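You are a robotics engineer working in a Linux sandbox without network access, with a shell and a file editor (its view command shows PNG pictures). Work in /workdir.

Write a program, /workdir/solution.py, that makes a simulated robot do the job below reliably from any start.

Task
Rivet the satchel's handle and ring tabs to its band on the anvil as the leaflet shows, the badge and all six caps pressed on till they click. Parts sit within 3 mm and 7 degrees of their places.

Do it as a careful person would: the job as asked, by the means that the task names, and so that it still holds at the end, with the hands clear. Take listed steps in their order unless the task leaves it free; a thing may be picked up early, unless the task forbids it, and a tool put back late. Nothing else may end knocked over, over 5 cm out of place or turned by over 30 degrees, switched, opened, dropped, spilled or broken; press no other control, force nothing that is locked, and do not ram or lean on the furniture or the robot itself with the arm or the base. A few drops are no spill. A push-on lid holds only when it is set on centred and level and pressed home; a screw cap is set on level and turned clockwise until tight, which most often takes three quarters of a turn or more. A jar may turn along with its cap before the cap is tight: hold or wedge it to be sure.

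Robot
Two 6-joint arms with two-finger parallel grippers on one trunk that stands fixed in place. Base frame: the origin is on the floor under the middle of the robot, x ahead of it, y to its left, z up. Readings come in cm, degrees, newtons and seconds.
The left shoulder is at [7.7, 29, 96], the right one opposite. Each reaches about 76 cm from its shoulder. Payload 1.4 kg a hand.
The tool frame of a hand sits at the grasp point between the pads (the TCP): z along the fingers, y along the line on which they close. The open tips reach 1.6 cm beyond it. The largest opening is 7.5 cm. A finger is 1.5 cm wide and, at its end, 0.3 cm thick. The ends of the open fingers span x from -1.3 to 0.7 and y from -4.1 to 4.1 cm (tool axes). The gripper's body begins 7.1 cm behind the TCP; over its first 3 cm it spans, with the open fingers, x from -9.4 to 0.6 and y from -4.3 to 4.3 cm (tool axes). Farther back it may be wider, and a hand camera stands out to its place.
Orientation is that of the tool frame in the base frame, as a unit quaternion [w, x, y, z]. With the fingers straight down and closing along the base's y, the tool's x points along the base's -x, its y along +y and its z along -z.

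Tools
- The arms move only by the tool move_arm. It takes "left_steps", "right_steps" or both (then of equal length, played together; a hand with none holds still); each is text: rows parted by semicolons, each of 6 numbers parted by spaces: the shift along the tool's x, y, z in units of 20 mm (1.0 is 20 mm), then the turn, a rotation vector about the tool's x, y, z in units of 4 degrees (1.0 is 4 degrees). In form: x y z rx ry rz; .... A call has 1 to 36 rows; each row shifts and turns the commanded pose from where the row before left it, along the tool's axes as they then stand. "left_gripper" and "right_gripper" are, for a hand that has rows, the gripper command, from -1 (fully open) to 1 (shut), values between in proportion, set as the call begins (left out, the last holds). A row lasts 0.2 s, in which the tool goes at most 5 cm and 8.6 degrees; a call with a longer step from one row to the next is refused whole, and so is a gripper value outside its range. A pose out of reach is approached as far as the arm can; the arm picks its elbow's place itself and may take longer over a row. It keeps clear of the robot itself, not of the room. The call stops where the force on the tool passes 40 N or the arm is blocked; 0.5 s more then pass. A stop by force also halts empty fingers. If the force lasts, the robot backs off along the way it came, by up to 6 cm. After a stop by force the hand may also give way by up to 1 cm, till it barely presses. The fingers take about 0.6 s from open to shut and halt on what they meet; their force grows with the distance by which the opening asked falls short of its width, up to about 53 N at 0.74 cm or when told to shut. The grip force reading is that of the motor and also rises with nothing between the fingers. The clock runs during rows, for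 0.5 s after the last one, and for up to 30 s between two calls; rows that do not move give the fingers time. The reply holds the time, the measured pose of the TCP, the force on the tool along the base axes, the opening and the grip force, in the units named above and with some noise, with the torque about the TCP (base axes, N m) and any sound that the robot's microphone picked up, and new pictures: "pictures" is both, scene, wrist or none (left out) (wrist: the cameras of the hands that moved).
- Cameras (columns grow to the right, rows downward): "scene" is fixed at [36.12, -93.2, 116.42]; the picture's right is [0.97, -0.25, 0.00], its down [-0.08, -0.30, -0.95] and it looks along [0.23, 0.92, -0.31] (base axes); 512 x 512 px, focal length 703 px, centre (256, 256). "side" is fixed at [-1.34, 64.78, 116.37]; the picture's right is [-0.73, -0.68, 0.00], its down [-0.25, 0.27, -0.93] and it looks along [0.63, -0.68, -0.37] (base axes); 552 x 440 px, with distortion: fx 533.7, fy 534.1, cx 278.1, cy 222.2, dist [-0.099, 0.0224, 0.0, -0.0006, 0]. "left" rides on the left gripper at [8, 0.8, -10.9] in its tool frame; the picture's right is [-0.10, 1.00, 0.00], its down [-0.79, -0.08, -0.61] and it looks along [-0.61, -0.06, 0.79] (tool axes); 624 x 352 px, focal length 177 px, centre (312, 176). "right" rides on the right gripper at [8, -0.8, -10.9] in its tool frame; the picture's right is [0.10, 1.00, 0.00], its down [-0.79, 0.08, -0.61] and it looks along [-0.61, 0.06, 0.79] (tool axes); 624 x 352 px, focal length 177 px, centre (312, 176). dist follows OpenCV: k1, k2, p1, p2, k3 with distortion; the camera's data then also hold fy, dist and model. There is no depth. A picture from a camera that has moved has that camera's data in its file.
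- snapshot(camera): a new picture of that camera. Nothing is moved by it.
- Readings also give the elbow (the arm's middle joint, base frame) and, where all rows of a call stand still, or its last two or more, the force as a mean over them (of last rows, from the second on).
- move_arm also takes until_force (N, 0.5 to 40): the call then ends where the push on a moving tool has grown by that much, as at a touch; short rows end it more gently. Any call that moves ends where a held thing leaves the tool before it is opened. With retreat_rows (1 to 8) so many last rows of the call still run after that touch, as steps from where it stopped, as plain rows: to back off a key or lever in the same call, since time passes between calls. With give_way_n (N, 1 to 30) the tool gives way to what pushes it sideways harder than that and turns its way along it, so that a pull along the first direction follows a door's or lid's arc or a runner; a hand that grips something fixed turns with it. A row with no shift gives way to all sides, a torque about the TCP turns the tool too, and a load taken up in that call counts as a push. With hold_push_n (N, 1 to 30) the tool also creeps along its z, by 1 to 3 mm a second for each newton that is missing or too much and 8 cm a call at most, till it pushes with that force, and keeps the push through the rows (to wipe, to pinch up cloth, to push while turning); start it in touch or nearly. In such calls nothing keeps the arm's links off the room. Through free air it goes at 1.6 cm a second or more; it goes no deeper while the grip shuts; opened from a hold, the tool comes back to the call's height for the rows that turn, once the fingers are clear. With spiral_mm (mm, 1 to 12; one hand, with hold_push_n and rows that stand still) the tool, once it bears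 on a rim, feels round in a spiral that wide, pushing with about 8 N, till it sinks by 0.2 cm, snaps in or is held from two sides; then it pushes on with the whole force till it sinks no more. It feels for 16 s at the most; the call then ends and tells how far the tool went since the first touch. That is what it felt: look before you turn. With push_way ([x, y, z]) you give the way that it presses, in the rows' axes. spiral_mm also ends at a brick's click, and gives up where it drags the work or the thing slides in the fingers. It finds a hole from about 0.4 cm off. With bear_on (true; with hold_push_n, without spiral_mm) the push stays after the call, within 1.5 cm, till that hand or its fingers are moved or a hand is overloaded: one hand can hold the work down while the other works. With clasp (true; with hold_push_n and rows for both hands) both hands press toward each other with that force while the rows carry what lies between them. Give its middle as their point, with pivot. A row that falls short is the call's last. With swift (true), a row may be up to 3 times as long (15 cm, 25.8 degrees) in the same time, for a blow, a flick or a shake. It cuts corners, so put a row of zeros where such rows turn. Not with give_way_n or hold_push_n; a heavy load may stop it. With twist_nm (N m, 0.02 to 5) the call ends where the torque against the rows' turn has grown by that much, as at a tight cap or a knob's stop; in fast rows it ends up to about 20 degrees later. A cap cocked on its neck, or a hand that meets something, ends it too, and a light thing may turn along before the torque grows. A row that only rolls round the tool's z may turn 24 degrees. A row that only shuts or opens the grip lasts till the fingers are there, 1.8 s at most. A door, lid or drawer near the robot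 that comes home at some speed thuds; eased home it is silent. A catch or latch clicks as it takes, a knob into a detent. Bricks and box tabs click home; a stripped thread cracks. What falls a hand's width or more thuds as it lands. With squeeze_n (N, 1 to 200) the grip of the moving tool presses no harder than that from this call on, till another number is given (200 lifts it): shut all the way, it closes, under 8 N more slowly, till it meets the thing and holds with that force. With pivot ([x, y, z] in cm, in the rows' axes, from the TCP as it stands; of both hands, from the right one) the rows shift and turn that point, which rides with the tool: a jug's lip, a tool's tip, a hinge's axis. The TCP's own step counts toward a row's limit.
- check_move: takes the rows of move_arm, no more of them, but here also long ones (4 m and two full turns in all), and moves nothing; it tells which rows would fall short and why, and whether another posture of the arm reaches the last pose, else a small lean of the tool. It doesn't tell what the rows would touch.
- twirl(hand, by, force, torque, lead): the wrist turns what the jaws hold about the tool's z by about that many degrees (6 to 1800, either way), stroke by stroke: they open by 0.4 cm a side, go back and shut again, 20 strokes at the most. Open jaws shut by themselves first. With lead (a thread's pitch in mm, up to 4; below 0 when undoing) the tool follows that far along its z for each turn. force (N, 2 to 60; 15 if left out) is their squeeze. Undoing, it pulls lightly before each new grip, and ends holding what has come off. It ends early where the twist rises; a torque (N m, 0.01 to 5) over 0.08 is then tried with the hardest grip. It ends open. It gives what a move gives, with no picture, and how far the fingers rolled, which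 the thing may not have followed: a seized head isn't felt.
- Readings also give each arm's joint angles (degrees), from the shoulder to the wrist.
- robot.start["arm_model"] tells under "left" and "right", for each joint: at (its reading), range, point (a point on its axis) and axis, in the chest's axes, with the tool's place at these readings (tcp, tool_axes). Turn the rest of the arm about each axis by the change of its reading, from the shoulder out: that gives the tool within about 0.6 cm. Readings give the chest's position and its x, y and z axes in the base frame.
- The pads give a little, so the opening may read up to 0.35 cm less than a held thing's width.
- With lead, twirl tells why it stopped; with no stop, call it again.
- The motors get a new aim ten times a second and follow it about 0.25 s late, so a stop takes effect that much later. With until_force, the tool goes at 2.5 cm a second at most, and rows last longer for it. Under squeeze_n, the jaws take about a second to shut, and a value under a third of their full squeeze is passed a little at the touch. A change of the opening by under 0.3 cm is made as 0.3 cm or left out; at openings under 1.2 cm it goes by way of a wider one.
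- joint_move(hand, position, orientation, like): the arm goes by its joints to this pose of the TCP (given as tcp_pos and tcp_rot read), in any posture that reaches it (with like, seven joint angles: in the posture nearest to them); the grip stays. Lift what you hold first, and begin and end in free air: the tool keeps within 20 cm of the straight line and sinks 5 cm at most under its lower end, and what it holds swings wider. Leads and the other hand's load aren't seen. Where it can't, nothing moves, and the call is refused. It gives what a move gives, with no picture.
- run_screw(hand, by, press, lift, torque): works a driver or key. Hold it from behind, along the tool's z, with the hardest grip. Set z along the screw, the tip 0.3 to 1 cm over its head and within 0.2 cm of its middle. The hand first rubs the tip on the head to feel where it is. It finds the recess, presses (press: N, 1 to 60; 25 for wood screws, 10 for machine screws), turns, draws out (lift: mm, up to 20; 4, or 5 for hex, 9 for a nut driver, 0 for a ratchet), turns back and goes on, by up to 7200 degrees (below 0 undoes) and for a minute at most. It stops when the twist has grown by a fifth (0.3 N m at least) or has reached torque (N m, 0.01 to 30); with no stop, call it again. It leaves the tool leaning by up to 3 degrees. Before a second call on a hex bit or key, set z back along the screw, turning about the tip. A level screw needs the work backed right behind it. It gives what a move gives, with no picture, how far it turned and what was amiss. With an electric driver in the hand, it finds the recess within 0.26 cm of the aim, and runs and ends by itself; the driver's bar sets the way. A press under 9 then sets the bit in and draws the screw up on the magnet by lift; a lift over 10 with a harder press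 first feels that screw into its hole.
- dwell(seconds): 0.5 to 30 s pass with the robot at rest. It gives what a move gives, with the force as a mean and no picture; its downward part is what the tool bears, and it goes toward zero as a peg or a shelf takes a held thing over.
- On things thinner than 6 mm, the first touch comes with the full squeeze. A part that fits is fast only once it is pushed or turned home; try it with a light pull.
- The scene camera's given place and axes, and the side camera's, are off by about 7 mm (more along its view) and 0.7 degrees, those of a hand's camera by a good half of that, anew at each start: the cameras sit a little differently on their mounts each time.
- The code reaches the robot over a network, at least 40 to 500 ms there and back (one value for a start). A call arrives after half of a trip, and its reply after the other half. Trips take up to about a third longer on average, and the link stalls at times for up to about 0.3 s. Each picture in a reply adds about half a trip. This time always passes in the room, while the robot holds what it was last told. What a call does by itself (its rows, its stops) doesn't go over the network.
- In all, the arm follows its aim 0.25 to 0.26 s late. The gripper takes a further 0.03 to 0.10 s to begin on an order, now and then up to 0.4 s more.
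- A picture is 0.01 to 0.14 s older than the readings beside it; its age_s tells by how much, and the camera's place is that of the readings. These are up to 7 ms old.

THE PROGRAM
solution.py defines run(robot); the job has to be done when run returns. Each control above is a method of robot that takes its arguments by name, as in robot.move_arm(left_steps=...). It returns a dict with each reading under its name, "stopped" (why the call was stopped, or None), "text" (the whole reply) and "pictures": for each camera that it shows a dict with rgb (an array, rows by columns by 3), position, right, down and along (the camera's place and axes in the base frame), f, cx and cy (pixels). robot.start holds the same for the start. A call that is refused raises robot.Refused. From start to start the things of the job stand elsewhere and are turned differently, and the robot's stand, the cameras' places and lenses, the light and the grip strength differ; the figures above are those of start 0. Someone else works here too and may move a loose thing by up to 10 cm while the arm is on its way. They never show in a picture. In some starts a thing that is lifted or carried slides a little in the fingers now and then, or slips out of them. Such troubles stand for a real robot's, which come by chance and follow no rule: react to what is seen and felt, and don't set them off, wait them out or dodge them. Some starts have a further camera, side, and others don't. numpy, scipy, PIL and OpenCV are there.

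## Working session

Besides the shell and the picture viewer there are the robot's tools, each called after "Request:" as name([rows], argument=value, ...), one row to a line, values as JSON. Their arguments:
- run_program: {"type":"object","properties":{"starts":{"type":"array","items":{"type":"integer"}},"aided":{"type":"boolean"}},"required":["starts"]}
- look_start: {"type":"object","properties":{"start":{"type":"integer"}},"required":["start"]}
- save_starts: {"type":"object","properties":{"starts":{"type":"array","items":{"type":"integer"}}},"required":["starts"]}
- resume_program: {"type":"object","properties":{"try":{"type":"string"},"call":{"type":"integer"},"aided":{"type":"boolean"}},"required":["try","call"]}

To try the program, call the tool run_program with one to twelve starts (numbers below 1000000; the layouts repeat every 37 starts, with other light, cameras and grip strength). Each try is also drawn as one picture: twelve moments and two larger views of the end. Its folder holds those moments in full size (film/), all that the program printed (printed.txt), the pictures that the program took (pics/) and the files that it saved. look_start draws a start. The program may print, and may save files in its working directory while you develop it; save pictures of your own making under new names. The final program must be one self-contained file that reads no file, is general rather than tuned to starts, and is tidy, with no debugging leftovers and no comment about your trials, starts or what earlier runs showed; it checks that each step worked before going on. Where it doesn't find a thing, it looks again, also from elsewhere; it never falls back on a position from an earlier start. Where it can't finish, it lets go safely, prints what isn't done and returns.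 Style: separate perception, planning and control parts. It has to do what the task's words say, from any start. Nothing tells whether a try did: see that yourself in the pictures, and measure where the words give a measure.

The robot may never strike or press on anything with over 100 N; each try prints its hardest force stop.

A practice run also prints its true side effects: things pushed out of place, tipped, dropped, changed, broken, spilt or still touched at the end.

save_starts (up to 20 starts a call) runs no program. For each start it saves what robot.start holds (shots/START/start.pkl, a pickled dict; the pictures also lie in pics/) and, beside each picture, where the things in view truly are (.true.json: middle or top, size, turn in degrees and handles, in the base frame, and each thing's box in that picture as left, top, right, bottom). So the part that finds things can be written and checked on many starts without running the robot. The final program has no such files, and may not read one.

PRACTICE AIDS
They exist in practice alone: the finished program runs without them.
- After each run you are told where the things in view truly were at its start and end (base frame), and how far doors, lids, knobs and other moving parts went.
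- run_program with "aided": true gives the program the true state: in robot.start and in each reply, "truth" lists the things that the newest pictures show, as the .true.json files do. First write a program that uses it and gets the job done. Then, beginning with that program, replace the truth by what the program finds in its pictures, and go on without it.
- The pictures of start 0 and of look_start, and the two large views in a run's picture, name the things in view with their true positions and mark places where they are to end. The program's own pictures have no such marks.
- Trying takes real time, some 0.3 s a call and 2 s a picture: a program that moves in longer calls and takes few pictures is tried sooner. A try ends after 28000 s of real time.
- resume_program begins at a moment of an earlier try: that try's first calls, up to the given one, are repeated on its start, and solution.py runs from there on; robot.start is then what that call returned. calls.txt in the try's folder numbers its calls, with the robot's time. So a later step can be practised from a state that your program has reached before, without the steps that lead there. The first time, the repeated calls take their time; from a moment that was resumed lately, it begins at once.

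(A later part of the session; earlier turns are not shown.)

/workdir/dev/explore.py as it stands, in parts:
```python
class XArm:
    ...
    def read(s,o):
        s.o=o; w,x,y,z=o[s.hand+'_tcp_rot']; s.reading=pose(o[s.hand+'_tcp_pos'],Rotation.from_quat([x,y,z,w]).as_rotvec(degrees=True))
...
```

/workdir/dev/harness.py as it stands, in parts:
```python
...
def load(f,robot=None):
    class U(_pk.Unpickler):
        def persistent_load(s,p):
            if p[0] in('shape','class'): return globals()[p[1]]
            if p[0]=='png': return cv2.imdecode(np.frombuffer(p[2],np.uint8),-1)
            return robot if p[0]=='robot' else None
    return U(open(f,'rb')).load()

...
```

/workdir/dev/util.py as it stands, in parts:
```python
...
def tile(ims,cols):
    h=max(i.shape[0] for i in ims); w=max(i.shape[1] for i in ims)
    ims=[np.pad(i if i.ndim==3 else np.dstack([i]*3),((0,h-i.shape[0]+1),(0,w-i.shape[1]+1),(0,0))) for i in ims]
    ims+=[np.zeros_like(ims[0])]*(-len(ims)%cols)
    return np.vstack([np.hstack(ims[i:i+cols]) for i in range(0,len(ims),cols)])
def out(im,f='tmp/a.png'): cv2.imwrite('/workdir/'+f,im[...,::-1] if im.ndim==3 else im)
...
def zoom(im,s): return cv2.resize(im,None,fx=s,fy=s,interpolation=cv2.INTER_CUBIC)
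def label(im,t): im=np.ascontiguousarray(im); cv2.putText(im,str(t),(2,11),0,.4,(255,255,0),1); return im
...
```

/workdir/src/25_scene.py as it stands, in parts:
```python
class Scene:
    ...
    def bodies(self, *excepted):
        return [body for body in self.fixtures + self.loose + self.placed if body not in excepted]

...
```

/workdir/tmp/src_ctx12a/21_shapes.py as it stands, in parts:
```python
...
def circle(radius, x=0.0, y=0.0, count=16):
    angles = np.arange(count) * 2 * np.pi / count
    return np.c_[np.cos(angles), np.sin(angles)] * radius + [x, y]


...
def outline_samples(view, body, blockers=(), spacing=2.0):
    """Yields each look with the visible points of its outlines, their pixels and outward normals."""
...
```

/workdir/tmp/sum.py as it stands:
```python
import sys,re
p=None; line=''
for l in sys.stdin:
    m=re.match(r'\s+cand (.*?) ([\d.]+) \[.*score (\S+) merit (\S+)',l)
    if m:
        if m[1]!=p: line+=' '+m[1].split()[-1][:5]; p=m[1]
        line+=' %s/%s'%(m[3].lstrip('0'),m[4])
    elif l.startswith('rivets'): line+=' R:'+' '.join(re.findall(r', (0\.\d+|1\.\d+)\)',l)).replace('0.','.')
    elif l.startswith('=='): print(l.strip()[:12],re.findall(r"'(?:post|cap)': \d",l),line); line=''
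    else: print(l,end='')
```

```bash
cd /workdir && for f in runs/0[34]*/dev.txt; do awk -v f=$(basename $(dirname $f)) '/^ shut w/{n++} /^PLAN|^RELAY/{p=$2} /^LOST/{print f, "grip#" n, $0}' $f; done | cut -c1-200; echo; for f in runs/04*/dev.txt; do echo -n "$(basename $(dirname $f)):$(grep -c '^ shut w' $f) "; done; echo; cat dev/sum.py; python3 dev/sum.py 046 | cut -c1-200 | head -150
```

```text
037_start4 grip#18 LOST cap 0.0 [ 33.94 -10.08  88.3 ] [] T [37.4, -11.5, 74.5] y109 t0
037_start8 grip#2 LOST post 0.0 [23.97 18.59 78.5 ] ['stopped in row 8 (left hand): the held thing left the tool; the commanded pose is now the measured one'] T [24.8, 18.2, 74.8] y165 t0
040_start2 grip#8 LOST strip 0.0 [51.67 26.44 85.53] [] T [52.3, 30.2, 76.3] y-21 t5
040_start4 grip#11 LOST badge 0.51 [46.88 -8.04 81.29] [] None
045_start3 grip#7 LOST cap 0.0 [38.32 15.51 81.4 ] [] T [39.6, 15.0, 74.5] y-179 t0
045_start6 grip#9 LOST band 0.0 [40.8  35.72 85.49] [] T [39.5, 38.0, 76.2] y-12 t0
045_start6 grip#20 LOST cap 0.0 [56.3  -9.82 86.03] [] None
045_start9 grip#19 LOST cap 0.0 [54.62 12.76 88.13] [] T [47.6, 16.5, 78.0] y-41 t0
046_start42 grip#7 LOST strip 0.0 [55.52 27.3  80.77] [] T [61.9, 21.9, 76.1] y-56 t0
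046_start68 grip#2 LOST post 0.0 [45.67 14.2  85.98] [] T [46.6, 13.8, 74.8] y88 t0
046_start68 grip#3 LOST post 0.0 [48.11 15.58 85.57] [] T [49.0, 15.4, 74.8] y62 t0

040_start0:16 040_start1:16 040_start13:21 040_start16:9 040_start2:15 040_start25:4 040_start3:13 040_start31:5 040_start4:14 040_start5:10 040_start8:15 040_start9:12 042_start0:19 042_start1:10 042_start16:25 042_start2:18 042_start21:19 042_start25:19 042_start3:14 042_start31:7 042_start4:16 042_start5:13 042_start8:13 042_start9:21 043_start0:0 043_start21:0 043_start8:0 045_start10:10 045_start13:22 045_start15:5 045_start3:13 045_start6:32 045_start9:23 046_start37:21 046_start39:12 046_start42:7 046_start45:19 046_start48:13 046_start62:15 046_start65:16 046_start68:7 
import sys,glob,re,collections
for d in sorted(glob.glob('/workdir/runs/%s_start*'%sys.argv[1]),key=lambda d:int(d.split('start')[1])):
    try: L=open(d+'/dev.txt').read().split('\n')
    except Exception: print(d,'no log'); continue
    done=[l for l in L if l.startswith('STEP DONE')]
    dabs=' '.join(l.split()[1][0]+l.split()[-1] for l in L if 'DABS' in l)
    snaps=' '.join(('' if 'HELD' in l else 'tip')+l.split()[1][0]+('' if l.split()[2]=='True' else 'NO')+l.split()[3] for l in L if l.strip().startswith('SNAP'))
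    print('==',d.split('_')[1],'steps',len(done),done[-1][done[-1].index('call'):] if done else '','| relays',sum(l.startswith('RELAY') for l in L),'lost',sum(l.startswith('LOST') for l in L),'refused',sum('  refused' in l for l in L),'| dabs',dabs,'| snaps',snaps)
    T=[l[8:].replace(' is not where it should be',' astray').replace(' call ','@')[:60] for l in L if l.startswith('TROUBLE')]
    if T: print('   ','; '.join(T))
    for l in L:
        if l.startswith(('Stopped','TRAVEL')) or 'Error' in l: print('   ',l[:200])
== start37 steps 14 call 695 real 2892 | relays 4 lost 0 refused 0 | dabs p2 p3 p2 p1 p5 p1 s1 b4 b11 r1 r1 h9 c2 c1 c1 c1 c1 c1 | snaps tipb25 c25 c25 c25 c33 c25 c29
    there is no room for the fingers at the post@235
== start39 steps 4 call 521 real 1555 | relays 2 lost 0 refused 0 | dabs p2 p3 p15 p3 p3 p5 s9 b1 b14 | snaps 
    there is no room for the fingers at the post@269; the badge does not go into its place@583; the badge does not go into its place@658; a badge astray@715
        if s.n==LIMIT: raise RuntimeError('call limit')
    RuntimeError: call limit
== start42 steps 2 call 297 real 939 | relays 1 lost 1 refused 0 | dabs p2 p2 p7 p13 p10 p5 | snaps 
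    the strip does not go over its posts@357; the left arm was stopped on its way@360; a strip astray@361; the left arm was stopped on its way@391; the left arm was stopped on its way@394; a post astr
    TRAVEL ['stopped in row 14 (left hand): the held thing left the tool; the commanded pose is now the measured one']
    TRAVEL ['stopped in row 21 (left hand): the force on the tool passed its limit at 43 N (the readings are from after the stop); the commanded pose is now the measured one']
    TRAVEL ['stopped in row 14 (left hand): the force on the tool passed its limit at 45 N (the readings are from after the stop); the commanded pose is now the measured one']
    TRAVEL ['stopped in row 18 (left hand): the force on the tool passed its limit at 40 N (the readings are from after the stop); the commanded pose is now the measured one']
    numpy._core._exceptions._ArrayMemoryError: Unable to allocate 5.12 GiB for an array with shape (37064, 37064) and data type float32
== start45 steps 13 call 715 real 2359 | relays 1 lost 0 refused 0 | dabs p2 p4 p1 p5 p3 p8 s5 b2 b1 r1 r1 h2 c1 c1 c1 c1 | snaps tipb20 c25 c20 c20 c20
    the post does not go into its place@258; the post does not go into its place@364; no hand gets at a cap@715; no hand gets at a cap@716; no hand gets at a cap@717; no hand gets at a cap@718; no han
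    Stopped: no hand gets at a cap.
== start48 steps 3 call 388 real 1233 | relays 0 lost 0 refused 0 | dabs p2 p2 p5 p5 p8 p3 s7 b2 b20 b12 b1 | snaps 
    the badge does not go into its place@452; a badge astray@522; a badge astray@802; a badge astray@904; the badge does not go into its place@1010; a badge astray@1093
        if s.n==LIMIT: raise RuntimeError('call limit')
    RuntimeError: call limit
== start62 steps 3 call 476 real 1512 | relays 2 lost 0 refused 0 | dabs p2 p7 p17 p17 p18 p5 p2 s2 b3 b1 | snaps 
    the post does not go into its place@137; a badge astray@502; a badge astray@526; a badge astray@614; a badge astray@781; a badge astray@888; a badge astray@977; a badge astray@1085
        if s.n==LIMIT: raise RuntimeError('call limit')
    RuntimeError: call limit
== start65 steps 6 call 549 real 1987 | relays 3 lost 0 refused 0 | dabs p5 p2 p2 p5 p4 p26 s5 b4 b19 r1 r1 | snaps tipb25
    the handle does not go over its posts@596; the handle does not go over its posts@658; a handle astray@675
        if s.n==LIMIT: raise RuntimeError('call limit')
    RuntimeError: call limit
    TRAVEL ['left hand out of reach, approached as far as the arm can: row 7 (row 7: joint 6 at its end (1 is at the shoulder); short by 1.3 cm and 3.0 degrees)']
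== start68 steps 2 call 1053 real 3240 | relays 0 lost 2 refused 0 | dabs p31 p10 p5 p5 p4 | snaps 
    the left arm was stopped on its way@249; a post astray@250; the left arm was stopped on its way@335; a post astray@336; no post can be taken up@1046
    TRAVEL ['stopped in row 4 (left hand): the held thing left the tool; the commanded pose is now the measured one']
    TRAVEL ['stopped in row 4 (left hand): the held thing left the tool; the commanded pose is now the measured one']
        if s.n==LIMIT: raise RuntimeError('call limit')
    RuntimeError: call limit
    TRAVEL ['right hand out of reach, approached as far as the arm can: row 3 (row 3: the arm is stretched; short by 2.1 cm and 2.0 degrees)']
```

```bash
cd /workdir && grep -v "^   dab\|in hand\|  cand\|belies" runs/046_start68/dev.txt | cut -c1-260 | sed -n 1,140p
```

```text
rivets ['cap [51.2  7.9 75. ] t179 1.04', 'cap [46.  -1.8 74. ] t0 0.98', 'cap [ 48.2 -10.5  75.2] t0 0.97', 'cap [45.1 10.8 74. ] t0 0.97', 'cap [52.4 16.7 74. ] t0 0.96', 'cap [49.6 -3.5 74. ] t0 0.95', 'post [40.7 18.6 74. ] t0 0.94', 'post [45.7 14.1 74. ]
EXAMINED cap [51.2  7.9 75. ] t179 1.04 -> cap [51.2  7.8 75. ] t179 1.07 3 T [52.1, 7.7, 74.5] y43 t180 call 58
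EXAMINED cap [46.  -1.8 74. ] t0 0.98 -> cap [45.9 -1.8 74. ] t0 0.99 3 T [47.0, -2.0, 74.5] y35 t0 call 65
EXAMINED cap [ 48.2 -10.5  75.2] t0 0.97 -> cap [ 48.1 -10.5  75.2] t0 0.98 3 T [49.1, -10.5, 75.7] y57 t0 call 72
EXAMINED cap [45.1 10.8 74. ] t0 0.97 -> cap [45.1 10.8 74. ] t0 0.98 3 T [52.1, 7.7, 74.5] y43 t180 call 79
EXAMINED cap [52.4 16.7 74. ] t0 0.96 -> cap [52.4 16.7 74. ] t0 0.99 3 T [53.3, 16.4, 74.5] y144 t0 call 85
EXAMINED cap [49.6 -3.5 74. ] t0 0.95 -> cap [49.6 -3.5 74. ] t0 0.98 3 T [50.6, -3.6, 74.5] y129 t0 call 92
EXAMINED post [40.3 -5.7 74. ] t0 0.74 -> post [40.2 -5.8 74. ] t0 0.96 3 T [41.3, -5.8, 74.8] y83 t0 call 99
EXAMINED post [68.3 -3.8 74. ] t0 0.69 -> post [68.3 -3.8 74. ] t0 0.00 0 T [69.1, -3.8, 74.8] y136 t0 call 99
rivets []
ANVIL [56.62  9.18 74.  ] 90.0 call 99 cpu 53 mem ['180744', '165804']
STOCK band(57.4,28.6,76.0) strip(55.7,35.1,76.0) handle(70.3,10.2,74.0) badge(47.0,5.5,75.4) ring tab(65.4,7.0,74.0) ring tab(63.2,-1.8,74.0) post(40.7,18.5,74.0) post(45.7,14.0,74.0) post(48.3,15.4,74.0) post(37.8,-20.0,74.0) cap(51.2,7.8,75.0 t179) cap(46.0,
rivets []
rivets []
rivets []
rivets []
rivets []
rivets []
rivets []
rivets []
rivets []
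rivets []
ANVIL [56.62  9.18 74.  ] 90.0 call 173 cpu 78 mem ['230704', '207340']
STOCK band(57.4,28.6,76.0) strip(55.7,35.1,76.0) handle(70.3,10.2,74.0) badge(47.0,5.5,75.4) ring tab(65.4,7.0,74.0) ring tab(63.2,-1.8,74.0) post(40.7,18.5,74.0) post(45.7,14.0,74.0) post(48.3,15.4,74.0) post(37.8,-20.0,74.0) cap(51.2,7.8,75.0 t179) cap(46.0,
PLAN post at 12.1 cm from  post [40.7 18.5 74. ]->[56.6 21.3 76.4] left cost 0.3 tilt 20->20 az -105->-15 at [-0.1 -0.3  1. ]
  gold 0.95 post [40.7 18.6 74. ] t0 0.95
 seen [ 0.03  0.05  0.   -0.   -0.   -0.  ] [0.96] T [41.7, 18.3, 74.8] y-134 t0
 at grasp err [ 0.03 -0.06  0.03 -0.11 -0.1   0.  ] [ 0.16  0.07 -0.09]
 shut w 0.31 of 0.36 []
   levelled [-0.11  0.03  0.11] T-est [ 1.03 -0.33 -0.52] t0/0
   levelled [-0.04  0.01  0.04] T-est [ 1.31 -0.4  -0.5 ] t1/0
   levelled [-0.03  0.01  0.03] T-est [ 1.35 -0.42 -0.1 ] t1/1
   levelled [ 0.01 -0.   -0.01] T-est [ 1.48 -0.41 -0.04] t1/0
  DABS post left 31
PLAN post at 9.6 cm from t post [45.7 14.  74. ]->[56.6 18.8 76.4] left cost 0.3 tilt 20->20 az -105->-15 at [-0.1 -0.3  1. ]
  gold 0.94 post [45.8 14.1 74. ] t0 0.94
 seen [ 0.04  0.04 -0.   -0.   -0.   -0.  ] [1.0] T [46.7, 13.8, 74.8] y84 t0
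 at grasp err [-0.08 -0.05 -0.06 -0.08  0.19 -0.17] [-1.21  0.31  0.22]
 shut w 0.33 of 0.36 []
TRAVEL ['stopped in row 4 (left hand): the held thing left the tool; the commanded pose is now the measured one']
TROUBLE the left arm was stopped on its way call 249
LOST post 0.0 [45.67 14.2  85.98] [] T [46.6, 13.8, 74.8] y88 t0
TROUBLE a post is not where it should be call 250
rivets ['post [45.6 14.1 74. ] t0 0.98']
rivets []
rivets []
rivets []
rivets []
rivets []
rivets []
rivets ['post [68.2 -3.8 73.9] t0 0.46']
EXAMINED post [68.2 -3.8 73.9] t0 0.46 -> post [68.2 -3.8 73.9] t0 0.00 0 T [69.1, -3.8, 74.8] y136 t0 call 298
rivets []
rivets []
rivets []
ANVIL [56.62  9.18 74.  ] 90.0 call 326 cpu 114 mem ['230704', '192032']
STOCK band(57.4,28.6,76.0) strip(55.7,35.1,76.0) handle(70.3,10.2,74.0) badge(47.0,5.5,75.4) ring tab(65.4,7.0,74.0) ring tab(63.2,-1.8,74.0) post(48.3,15.4,74.0) post(37.8,-20.0,74.0) cap(51.2,7.8,75.0 t179) cap(46.0,-1.9,74.0) cap(48.2,-10.5,75.2) cap(45.1,1
PLAN post at 9.6 cm from t post [48.3 15.4 74. ]->[56.6 18.8 76.4] left cost 0.3 tilt 20->20 az -105->-15 at [-0.1 -0.3  1. ]
  gold 0.95 post [48.4 15.4 74. ] t0 0.95
 seen [ 0.03 -0.01  0.02 -0.   -0.   -0.  ] [0.91] T [49.3, 15.2, 74.8] y71 t0
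 at grasp err [-0.04 -0.11 -0.07 -0.11 -0.05 -0.19] [ 0.83 -0.27  0.04]
 shut w 0.31 of 0.36 []
TRAVEL ['stopped in row 4 (left hand): the held thing left the tool; the commanded pose is now the measured one']
TROUBLE the left arm was stopped on its way call 335
LOST post 0.0 [48.11 15.58 85.57] [] T [49.0, 15.4, 74.8] y62 t0
TROUBLE a post is not where it should be call 336
rivets ['post [48.  15.6 74. ] t0 0.97', 'post [68.1 -3.6 74. ] t0 0.62']
EXAMINED post [68.1 -3.6 74. ] t0 0.62 -> post [68.1 -3.6 74. ] t0 0.00 0 T [69.1, -3.8, 74.8] y136 t0 call 344
rivets []
rivets []
rivets []
rivets []
rivets []
rivets []
rivets []
rivets []
rivets []
rivets []
ANVIL [56.62  9.18 74.  ] 90.0 call 412 cpu 143 mem ['230704', '192032']
STOCK band(57.4,28.6,76.0) strip(55.7,35.1,76.0) handle(70.3,10.2,74.0) badge(47.0,5.5,75.4) ring tab(65.4,7.0,74.0) ring tab(63.2,-1.8,74.0) post(37.8,-20.0,74.0) cap(51.2,7.8,75.0 t179) cap(46.0,-1.9,74.0) cap(48.2,-10.5,75.2) cap(45.1,10.7,74.0) cap(52.4,16
PLAN post at 9.6 cm from t post [40.3 -5.7 74. ]->[56.6 18.8 76.4] left cost 0.3 tilt 20->20 az 0->-15 at [0.3 0.  1. ]
  gold 0.91 post [40.2 -5.7 74. ] t0 0.91
 seen [-0.01  0.02 -0.02 -0.   -0.    0.  ] [1.0] T [41.3, -5.8, 74.8] y83 t0
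 at grasp err [-0.05  0.01 -0.03  0.34  0.1   0.01] [-1.15  0.7  -0.16]
 shut w 0.31 of 0.36 []
   levelled [-0.15  0.05  0.15] T-est [ 0.9  -0.37 -0.82] t1/0
   levelled [-0.05  0.02  0.05] T-est [ 1.24 -0.35 -0.37] t0/0
  DABS post left 10
PLAN post at 7.5 cm from t post [45.6 14.1 74. ]->[56.6 16.7 76.4] left cost 0.4 tilt 20->20 az -105->-15 at [-0.1 -0.3  1. ]
  gold 0.94 post [45.6 14.1 74. ] t0 0.95
 seen [ 0.03  0.    0.   -0.   -0.    0.  ] [0.95] T [46.6, 13.8, 74.8] y88 t0
 at grasp err [ 0.02 -0.03  0.08 -0.07  0.05 -0.03] [-0.04 -0.17  0.19]
 shut w 0.33 of 0.36 []
   levelled [-0.08  0.02  0.08] T-est [ 1.05 -0.24 -0.68] t0/0
  DABS post left 5
 RESULT post at 12.1 cm from  q 0.86 [-0.02  0.05  0.07 -0.13  0.89 -0.  ] T [57.5, 21.0, 77.2] y-41 t0 call 472
 RESULT post at 9.6 cm from t q 0.91 [0.   0.04 0.04 1.88 1.39 0.  ] T [57.6, 18.5, 77.2] y63 t0 call 472
 RESULT post at 7.5 cm from t q 0.92 [-0.02  0.07  0.06  1.16  1.24  0.  ] T [57.6, 16.5, 77.2] y178 t0 call 472
STEP DONE the post at 12.1 cm from the anvil's middle call 472 real 1581
PLAN post at -12.1 cm from post [ 37.8 -20.   74. ]->[56.6 -2.9 76.4] right cost 1.0 tilt 30->30 az 105->30 at [-0.1  0.3  1.1]
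  gold 0.72 post [ 37.8 -19.8  74. ] t0 0.72
 seen [-0.01  0.15  0.04 -0.    0.    0.  ] [1.0] T [38.9, -19.8, 74.8] y-55 t0
 at grasp err [-0.09  0.05 -0.07  0.1   0.3   0.09] [-0.16 -0.37  0.3 ]
 shut w 0.33 of 0.36 []
   levelled [-0.16 -0.1   0.11] T-est [ 1.07 -0.16 -0.71] t0/0
  DABS post right 5
PLAN post at -9.6 cm from  post [48.  15.6 74. ]->[56.6 -0.4 76.4] left cost 1.2 tilt 35->35 az 60->-30 at [0.1 0.2 1.2]
  gold 0.90 post [48.  15.7 73.9] t0 0.90
 seen [-0.01  0.02 -0.03  0.    0.    0.  ] [1.0] T [49.0, 15.4, 74.8] y62 t0
 at grasp err [ 0.   -0.04  0.05 -0.04 -0.35  0.1 ] [-0.41  0.04  0.27]
 shut w 0.30 of 0.36 []
   levelled [-0.03  0.02  0.02] T-est [ 0.96 -0.29 -0.82] t0/0
  DABS post left 4
rivets ['post [68.2 -3.6 74. ] t0 0.77']
EXAMINED post [68.2 -3.6 74. ] t0 0.77 -> post [68.2 -3.6 74. ] t0 0.00 0 T [69.1, -3.8, 74.8] y136 t0 call 522
rivets []
rivets []
rivets []
rivets []
rivets []
rivets []
rivets []
rivets []
rivets []
rivets []
ANVIL [56.62  9.18 74.  ] 90.0 call 590 cpu 187 mem ['230704', '192032']
STOCK band(57.4,28.6,76.0) strip(55.7,35.1,76.0) handle(70.3,10.2,74.0) badge(47.0,5.5,75.4) ring tab(65.4,7.0,74.0) ring tab(63.2,-1.8,74.0) cap(51.2,7.8,75.0 t179) cap(46.0,-1.9,74.0) cap(48.2,-10.5,75.2) cap(45.1,10.7,74.0) cap(52.4,16.7,74.0) cap(49.6,-3.5
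rivets ['post [68.2 -3.6 74. ] t0 0.76']
EXAMINED post [68.2 -3.6 74. ] t0 0.76 -> post [68.2 -3.6 74. ] t0 0.00 0 T [69.1, -3.8, 74.8] y136 t0 call 596
rivets []
rivets []
rivets []
rivets []
rivets []
rivets []
rivets []
rivets []
rivets []
rivets []
ANVIL [56.62  9.18 74.  ] 90.0 call 664 cpu 223 mem ['230704', '192032']
```

View /workdir/runs/046_start68/film.png

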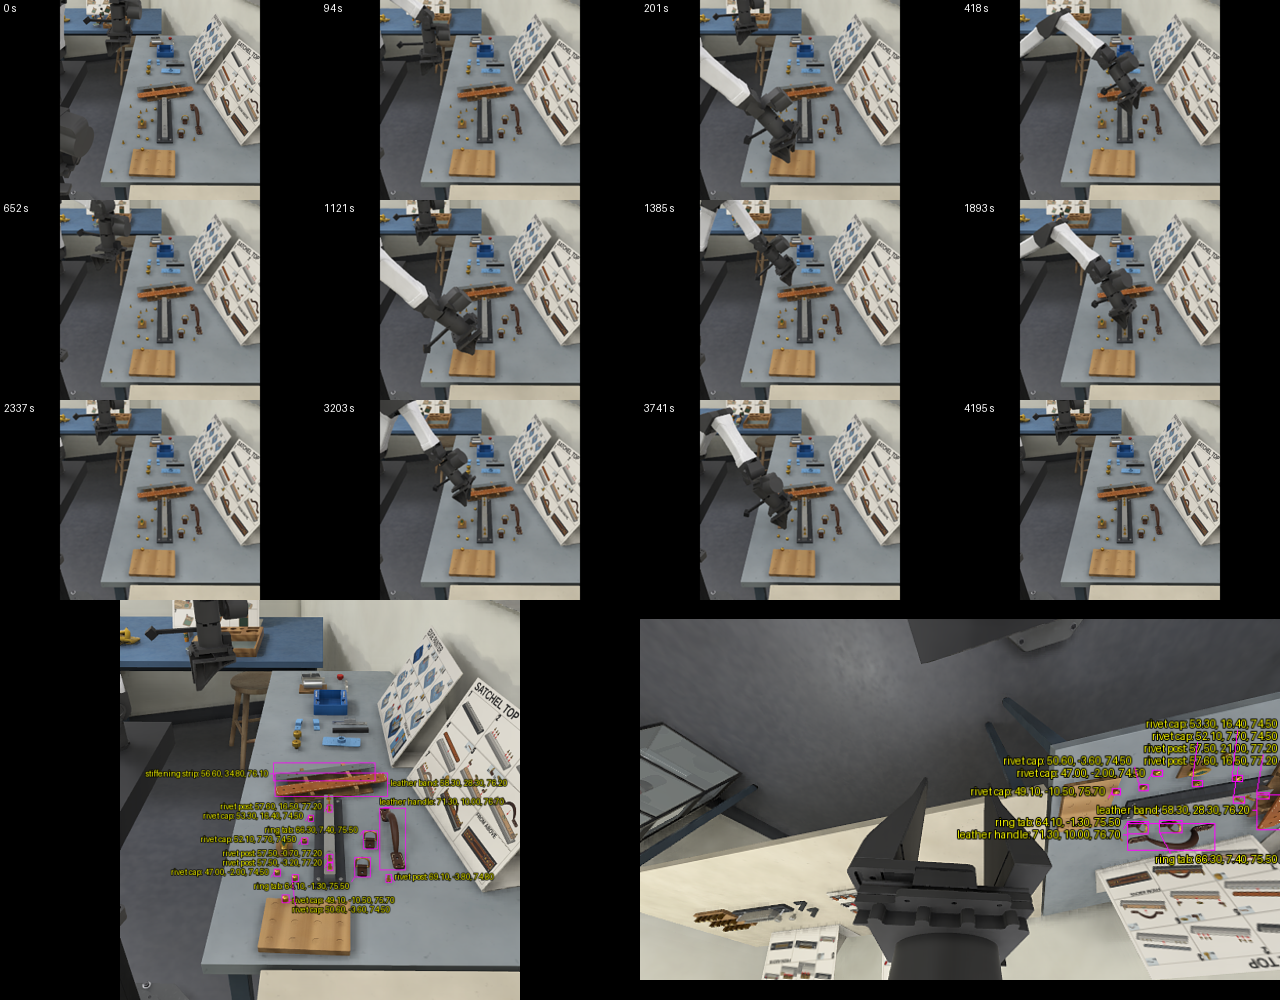

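```bash
cd /workdir && awk '/PLAN strip/{f=1} f' runs/046_start42/dev.txt | grep -v "  cand\|belies" | cut -c1-220 | awk '!/^   dab|in hand|    ends/ || ++k<40' | sed -n 1,110p; cat tmp/plan.py
```

```text
PLAN strip at 0.0 cm from  strip [59.1 30.1 76. ]->[57.1  3.9 76.6] left cost 4.9 tilt 45->45 az -20->-90 at [-2.8  0.   0. ]
 seen [-0.08  0.09  0.07  0.    0.    0.22] [0.88, 0.88, 0.35, 0.81] T [59.6, 30.1, 76.1] y-20 t0
 at grasp err [-0.01  0.02 -0.07  0.18 -0.1   0.19] [ 0.7   0.38 -0.27]
 shut w 2.73 of 2.78 []
  in hand [ 0.01 -0.04  0.01 -0.03 -0.03 -0.03] w 2.73 T-est [ 0.53 -0.03 -0.  ] t0/0
  in hand [0.41, 0.77, 0.71, 0.83] [ 0.15  0.01  0.18  0.01  2.35 -0.1 ] w 2.73 T-est [ 0.36 -0.1   0.  ] t4/3
  in hand [0.87] [ 0.01 -0.    0.   -0.06  0.03  0.07] w 2.73 T-est [ 0.32 -0.1   0.06] t0/0
  in hand [0.88] [ 0.   -0.01  0.    0.04  0.09 -0.  ] w 2.73 T-est [ 0.36 -0.02  0.04] t0/0
   dab [ 0.05 -0.14 -0.05] seen [ 0.06 -0.19  0.03 -0.13 -0.07 -0.11] h 77.93 [-1.1  0.6  1.5]
    ends [ 0.08 -0.15 -0.02  0.04 -0.15  0.  ]
  in hand [0.84] [ 0.01 -0.01  0.   -0.    0.24  0.01] w 2.73 T-est [ 0.36 -0.07  0.03] t0/0
   dab [-0.04 -0.19  0.  ] seen [-0.01 -0.15  0.04 -0.15 -0.37 -0.14] h 77.96 [-1.8  0.7  1.5]
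    ends [-0.02 -0.15 -0.   -0.09 -0.15  0.06]
  in hand [0.25, 0.93, 0.46, 0.63] [ 0.13 -0.    0.12 -0.12  3.42  0.1 ] w 2.73 T-est [ 0.44 -0.09  0.02] t3/3
   dab [-0.02  0.01 -0.36] seen [-0.02  0.05 -0.54  3.22 -0.44 -0.3 ] h 77.39 [-0.2 -0.4  0.6]
    ends [ 0.05 -0.04  0.15 -0.09  0.   -1.23]
  in hand [0.87] [ 0.03  0.01  0.01 -0.08  0.4  -0.02] w 2.73 T-est [0.37 0.04 0.07] t0/0
   dab [ 0.   -0.3  -0.01] seen [ 0.02 -0.28  0.01 -0.05 -0.4  -0.23] h 77.95 [-1.5  0.4  1.4]
    ends [ 0.08 -0.23 -0.01 -0.01 -0.24  0.  ]
  in hand [0.81] [ 0.01 -0.01  0.01  0.05  0.46 -0.06] w 2.73 T-est [0.42 0.02 0.03] t0/0
   dab [-0.07 -0.22 -0.  ] seen [-0.04 -0.19  0.05 -0.23 -0.23 -0.19] h 77.97 [-2.1  0.7  1.8]
    ends [-0.11 -0.24 -0.   -0.17 -0.24  0.09]
  in hand [0.25, 0.64, 0.53, 0.58] [-1.07 -0.   -0.27 -0.13  1.4   0.17] w 2.73 T-est [ 0.39  0.62 -1.12] t2/1
   dab [ 0.   -0.04 -0.2 ] seen [-0.05 -0.68  0.79  1.08 -0.48 -0.17] h 78.72 [-3.  -0.2  1.5]
    ends [ 0.06 -0.61  1.03  0.03 -0.61  0.57]
  in hand [0.49, 0.44, 0.42, 0.4] [ 0.   -0.01  0.   -0.03 -0.03  0.32] w 2.73 T-est [ 0.43  0.37 -1.07] t0/1
   dab [ 0.03 -0.28 -0.3 ] seen [ 0.01 -0.23 -0.25 -1.03 -0.87 -0.37] h 77.68 [-0.1 -0.7  1.1]
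    ends [ 0.02 -0.17 -0.45 -0.09 -0.16 -0.05]
  in hand [0.55, 0.73, 0.81, 0.46] [-0.31  0.01 -0.34  0.67 -0.93 -0.58] w 2.73 T-est [ 0.4   0.34 -1.32] t4/2
   dab [ 0.19 -0.2   0.31] seen [ 0.23 -0.03  0.89 -2.24  0.07 -0.02] h 78.79 [-0.5 -0.1  1.8]
    ends [ 0.16 -0.2   0.4   0.16 -0.18  1.36]
  in hand [0.5, 0.79, 0.29, 0.43] [-0.62 -0.   -0.64  0.44 -3.    0.01] w 2.73 T-est [ 0.46  0.22 -2.21] t1/2
  in hand [0.49, 0.62, 0.6, 0.8] [-0.29  0.02 -0.32 -0.07 -1.41 -0.37] w 2.73 T-est [ 0.37  0.18 -2.58] t0/2
   dab [-0.13 -0.1   0.66] seen [-0.07 -0.02  1.25 -2.25  0.58  0.52] h 79.12 [-0.9  0.2  4.6]
    ends [-0.08 -0.    0.74  0.12  0.02  1.65]
  in hand [0.86] [-0.2   0.02 -0.09  0.18 -0.62 -0.3 ] w 2.73 T-est [ 0.32  0.28 -2.71] t0/1
   dab [-0.   -0.13  0.98] seen [ 0.07 -0.12  1.39 -1.87  0.63  0.23] h 79.21 [-0.2  0.3  5.3]
    ends [-0.1  -0.11  0.95 -0.02 -0.09  1.73]
  in hand [0.83] [-0.18  0.02 -0.1  -0.04 -0.67 -0.25] w 2.73 T-est [ 0.31  0.32 -2.86] t0/2
   dab [-0.03 -0.06  1.17] seen [ 0.02 -0.02  1.54 -1.94  0.78  0.42] h 79.34 [-1.7 -0.1  5.6]
    ends [-0.02 -0.16  1.1   0.14 -0.14  1.91]
  in hand [0.82] [-0.09 -0.01 -0.05 -0.03 -0.35  0.14] w 2.73 T-est [ 0.3   0.11 -2.93] t0/2
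   dab [-0.1  -0.25  1.32] seen [-0.05 -0.02  1.6  -1.95  1.04  0.15] h 79.38 [-2.9  0.6  6.2]
TROUBLE the strip does not go over its posts call 357
TRAVEL ['stopped in row 14 (left hand): the held thing left the tool; the commanded pose is now the measured one']
TROUBLE the left arm was stopped on its way call 360
LOST strip 0.0 [55.52 27.3  80.77] [] T [61.9, 21.9, 76.1] y-56 t0
TROUBLE a strip is not where it should be call 361
TRAVEL ['stopped in row 21 (left hand): the force on the tool passed its limit at 43 N (the readings are from after the stop); the commanded pose is now the measured one']
TROUBLE the left arm was stopped on its way call 391
TRAVEL ['stopped in row 14 (left hand): the force on the tool passed its limit at 45 N (the readings are from after the stop); the commanded pose is now the measured one']
TROUBLE the left arm was stopped on its way call 394
 RESULT post at 12.1 cm from  q 0.25 [-0.05  0.11  0.44  2.16  3.29 -0.04] T [57.7, 17.1, 76.9] y-17 t95 call 401
 RESULT post at 9.6 cm from t q 0.30 [ 0.18  0.04  0.51  9.83 -6.85 -0.01] T [57.2, 12.5, 76.9] y-38 t97 call 401
 RESULT post at 7.5 cm from t q 0.82 [-0.04  0.08  0.02  1.64 -0.94  0.  ] T [57.5, 11.5, 77.2] y15 t0 call 401
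TROUBLE a post is not where it should be call 401
rivets ['post [57.1 16.4 77. ] t105 0.74', 'post [57.  13.1 77. ] t105 0.63', 'post [58.8 12.  76.5] t0 0.49']
EXAMINED post [57.1 16.4 77. ] t105 0.74 -> post [57.  16.4 77. ] t105 0.78 3 T [57.7, 17.1, 76.9] y-17 t95 call 414
EXAMINED post [57.  13.1 77. ] t105 0.63 -> cap [56.9 12.7 76.5] t0 0.65 3 T [50.6, -6.4, 74.5] y154 t0 call 420
rivets ['post [58.8 12.  76.5] t0 0.49']
EXAMINED post [58.8 12.  76.5] t0 0.49 -> cap [57.9 12.3 76.4] t0 0.27 3 T [65.2, -5.9, 74.5] y-150 t0 call 426
rivets []
rivets ['cap [ 68.  -22.1  74. ] t0 0.52']
EXAMINED cap [ 68.  -22.1  74. ] t0 0.52 -> cap [ 67.4 -20.2  74. ] t0 0.97 3 T [67.8, -19.8, 74.5] y-91 t0 call 439
rivets ['cap [ 68.  -22.1  74. ] t0 0.52']
EXAMINED cap [ 68.  -22.1  74. ] t0 0.52 -> cap [ 67.4 -20.1  74. ] t0 0.97 3 T [67.8, -19.8, 74.5] y-91 t0 call 445
rivets ['cap [ 68.  -22.1  74. ] t0 0.52']
EXAMINED cap [ 68.  -22.1  74. ] t0 0.52 -> cap [ 67.4 -20.2  74. ] t0 0.97 3 T [67.8, -19.8, 74.5] y-91 t0 call 451
TRAVEL ['stopped in row 18 (left hand): the force on the tool passed its limit at 40 N (the readings are from after the stop); the commanded pose is now the measured one']
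TROUBLE the left arm was stopped on its way call 456
RELAY post [57.  16.4 77. ]->[41.1 11.8 74.6] left cost 15.2 tilt 45->45 az 44->40 at [-0.2 -0.1  0.4] tilt 106 -> 106
  gold 0.00 post [56.8 17.3 76.5] t0 0.00
 seen [0. 0. 0. 0. 0. 0.] [0.0, 0.0, 0.0, 0.0] T [57.2, 16.8, 76.9] y17 t95
 at grasp err [-3.75  0.93 -1.72  3.24  9.11 -2.53] [-20.92  -4.07   7.66]
TROUBLE a post is not where it should be call 463
rivets []
rivets []
rivets ['post [56.7 16.  77. ] t105 0.77', 'cap [61.4 14.2 74.6] t90 0.52', 'cap [50.4 -5.6 74.6] t89 0.48']
Traceback (most recent call last):
  File "solution.py", line 2542, in run
    job.work()
    ~~~~~~~~^^
  File "solution.py", line 2518, in work
    self.recover(trouble)
    ~~~~~~~~~~~~^^^^^^^^^
  File "solution.py", line 2509, in recover
    self.search(trouble.place)
    ~~~~~~~~~~~^^^^^^^^^^^^^^^
  File "solution.py", line 2302, in search
    self.take_stock(views)
    ~~~~~~~~~~~~~~~^^^^^^^
  File "solution.py", line 2290, in take_stock
    self.examine(body)
    ~~~~~~~~~~~~^^^^^^
  File "solution.py", line 2315, in examine
    score, found = reidentify(body, views, blockers) if views else (0, body)
                   ~~~~~~~~~~^^^^^^^^^^^^^^^^^^^^^^^
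  File "solution.py", line 1102, in reidentify
    return identify(triangulate(views, np.r_[apply(body.pose, 0.45 * Z)[:2], level + 0.45]), level, views, blockers)
  File "solution.py", line 1093, in identify
    body = max(options, key=lambda option: gold_match(option, views))
  File "solution.py", line 1093, in <lambda>
    body = max(options, key=lambda option: gold_match(option, views))
                                           ~~~~~~~~~~^^^^^^^^^^^^^^^
  File "solution.py", line 1062, in gold_match
    pixels, drawn = silhouette(view, body)
                    ~~~~~~~~~~^^^^^^^^^^^^
  File "solution.py", line 1041, in silhouette
    drawn = cv2.resize(drawn.astype(np.float32) / 255, None, None, 0.25, 0.25, cv2.INTER_AREA)
                       ~~~~~~~~~~~~^^^^^^^^^^^^
exec(open('/workdir/dev/off.py').read())
import sys,time
from multiprocessing import Pool
def one(d):
    S=load(d+'/survey.pkl'); sc=S['sc']; eyes=list({v.eye:0 for v in S['V']}); P=Planner(sc,eyes); slots=[s for st in leaflet_steps() for s in st]; o=[]
    for b in sc.loose:
        goals=[g for s in slots if s.shape is b.shape for g in s.goals(sc)]
        if tilt_of(b.pose)>35: t=next(P.rightings(b,5),None); k='R'
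        else:
            t=next(P.deliveries(b,goals),None); k='D'
            if t is None or t.cost>9:
                c=t and round(t.cost); t=next(P.stopovers(b,goals),None); k='D%s S'%c
        if t is None or t.cost>9 or 'S' in k: o.append('%s(%.0f,%.0f) %s%s'%(b.shape.name,*b.place[:2],k,t and round(t.cost)))
    for s in slots:
        if s.shape in ROUND:
            c=P.prospects([pose((35,-15,74)),pose((35,15,74))],s.goals(sc),grasps_of(s.shape)).min()
            if c>4: o.append('slot %s %.1f: %.0f'%(s.shape.name,s.along,c))
    return d.split('_')[1]+': '+'; '.join(o)
with Pool(2) as p:
    for l in p.imap(one,[d for a in sys.argv[1:] for d in sorted(glob.glob('/workdir/runs/'+a))]): print(l)
```

View /workdir/runs/046_start42/film.png

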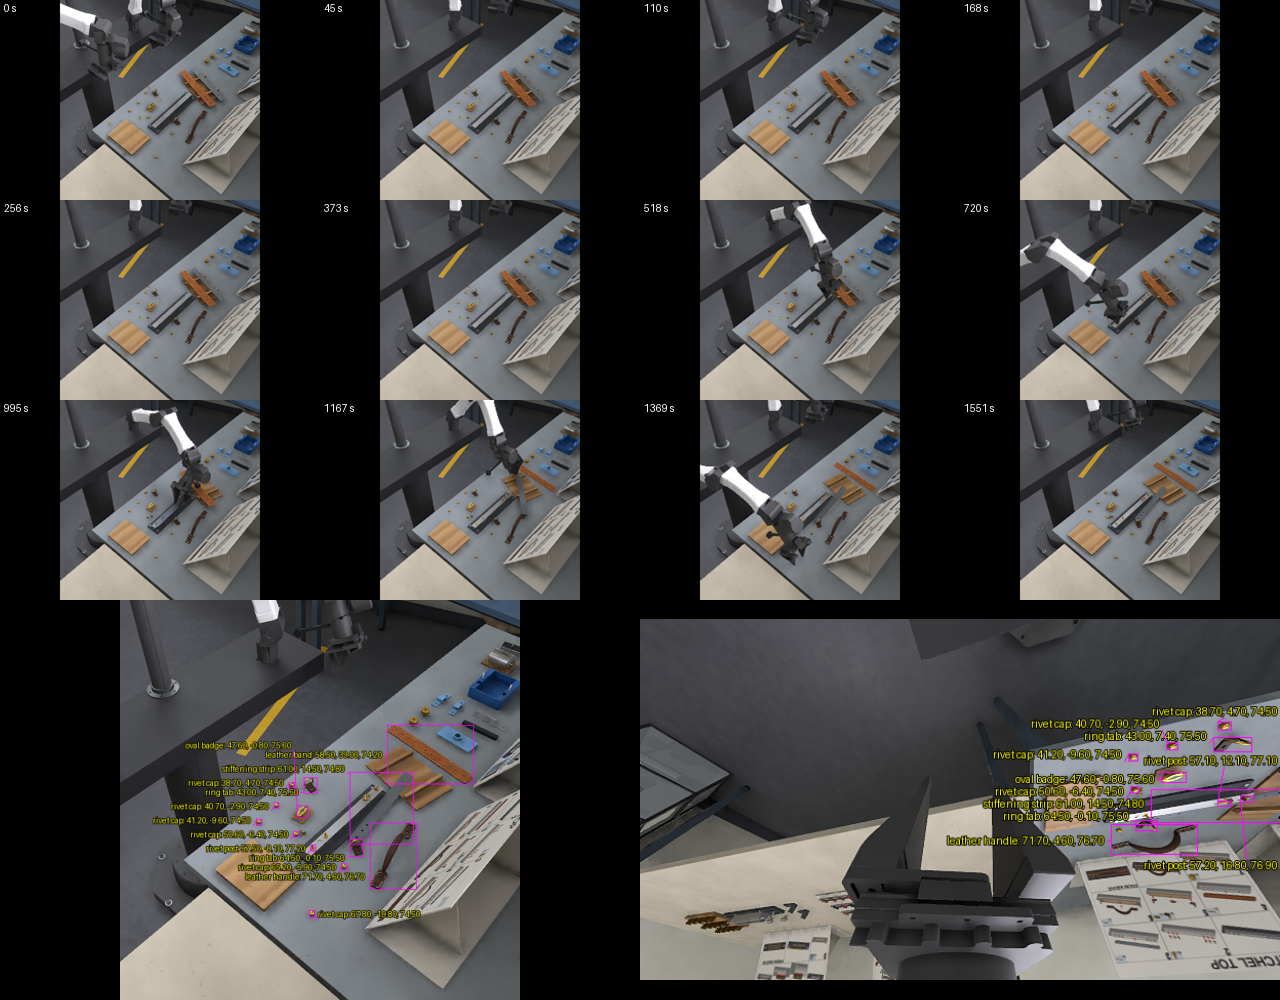

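```bash
cd /workdir && ls runs/046_start42/v | awk -F. '$1>297 && $1<360{printf "%d ",$1}'; cat > tmp/z3.py <<'E'
exec(open('/workdir/dev/off.py').read())
ims=[]
for n in map(int,sys.argv[2:]):
    S=load('/workdir/runs/%s/v/%04d.pkl'%(sys.argv[1],n)); v=S['v']; sc=S['sc']; s=2
    im=zoom(v.raw,s).copy()
    for b in [S['held']] if S['held'] else []:
        for look,P,uv,nn in outline_samples(v,b,sc.bodies()):
            for p in uv: cv2.circle(im,tuple(((p+.5)*s-.5).round().astype(int)),0,(255,0,0),-1)
    ims.append(label(im[:,400:860],n))
out(tile(ims,3))
E
python3 tmp/z3.py 046_start42 307 312 314 316 317 319
```

```text
300 302 307 309 312 314 315 316 317 318 319 320 321 324 326 327 328 329 330 331 332 333 336 338 339 340 341 342 343 344 345 348 350 351 352 353 354 355 356 357 
```

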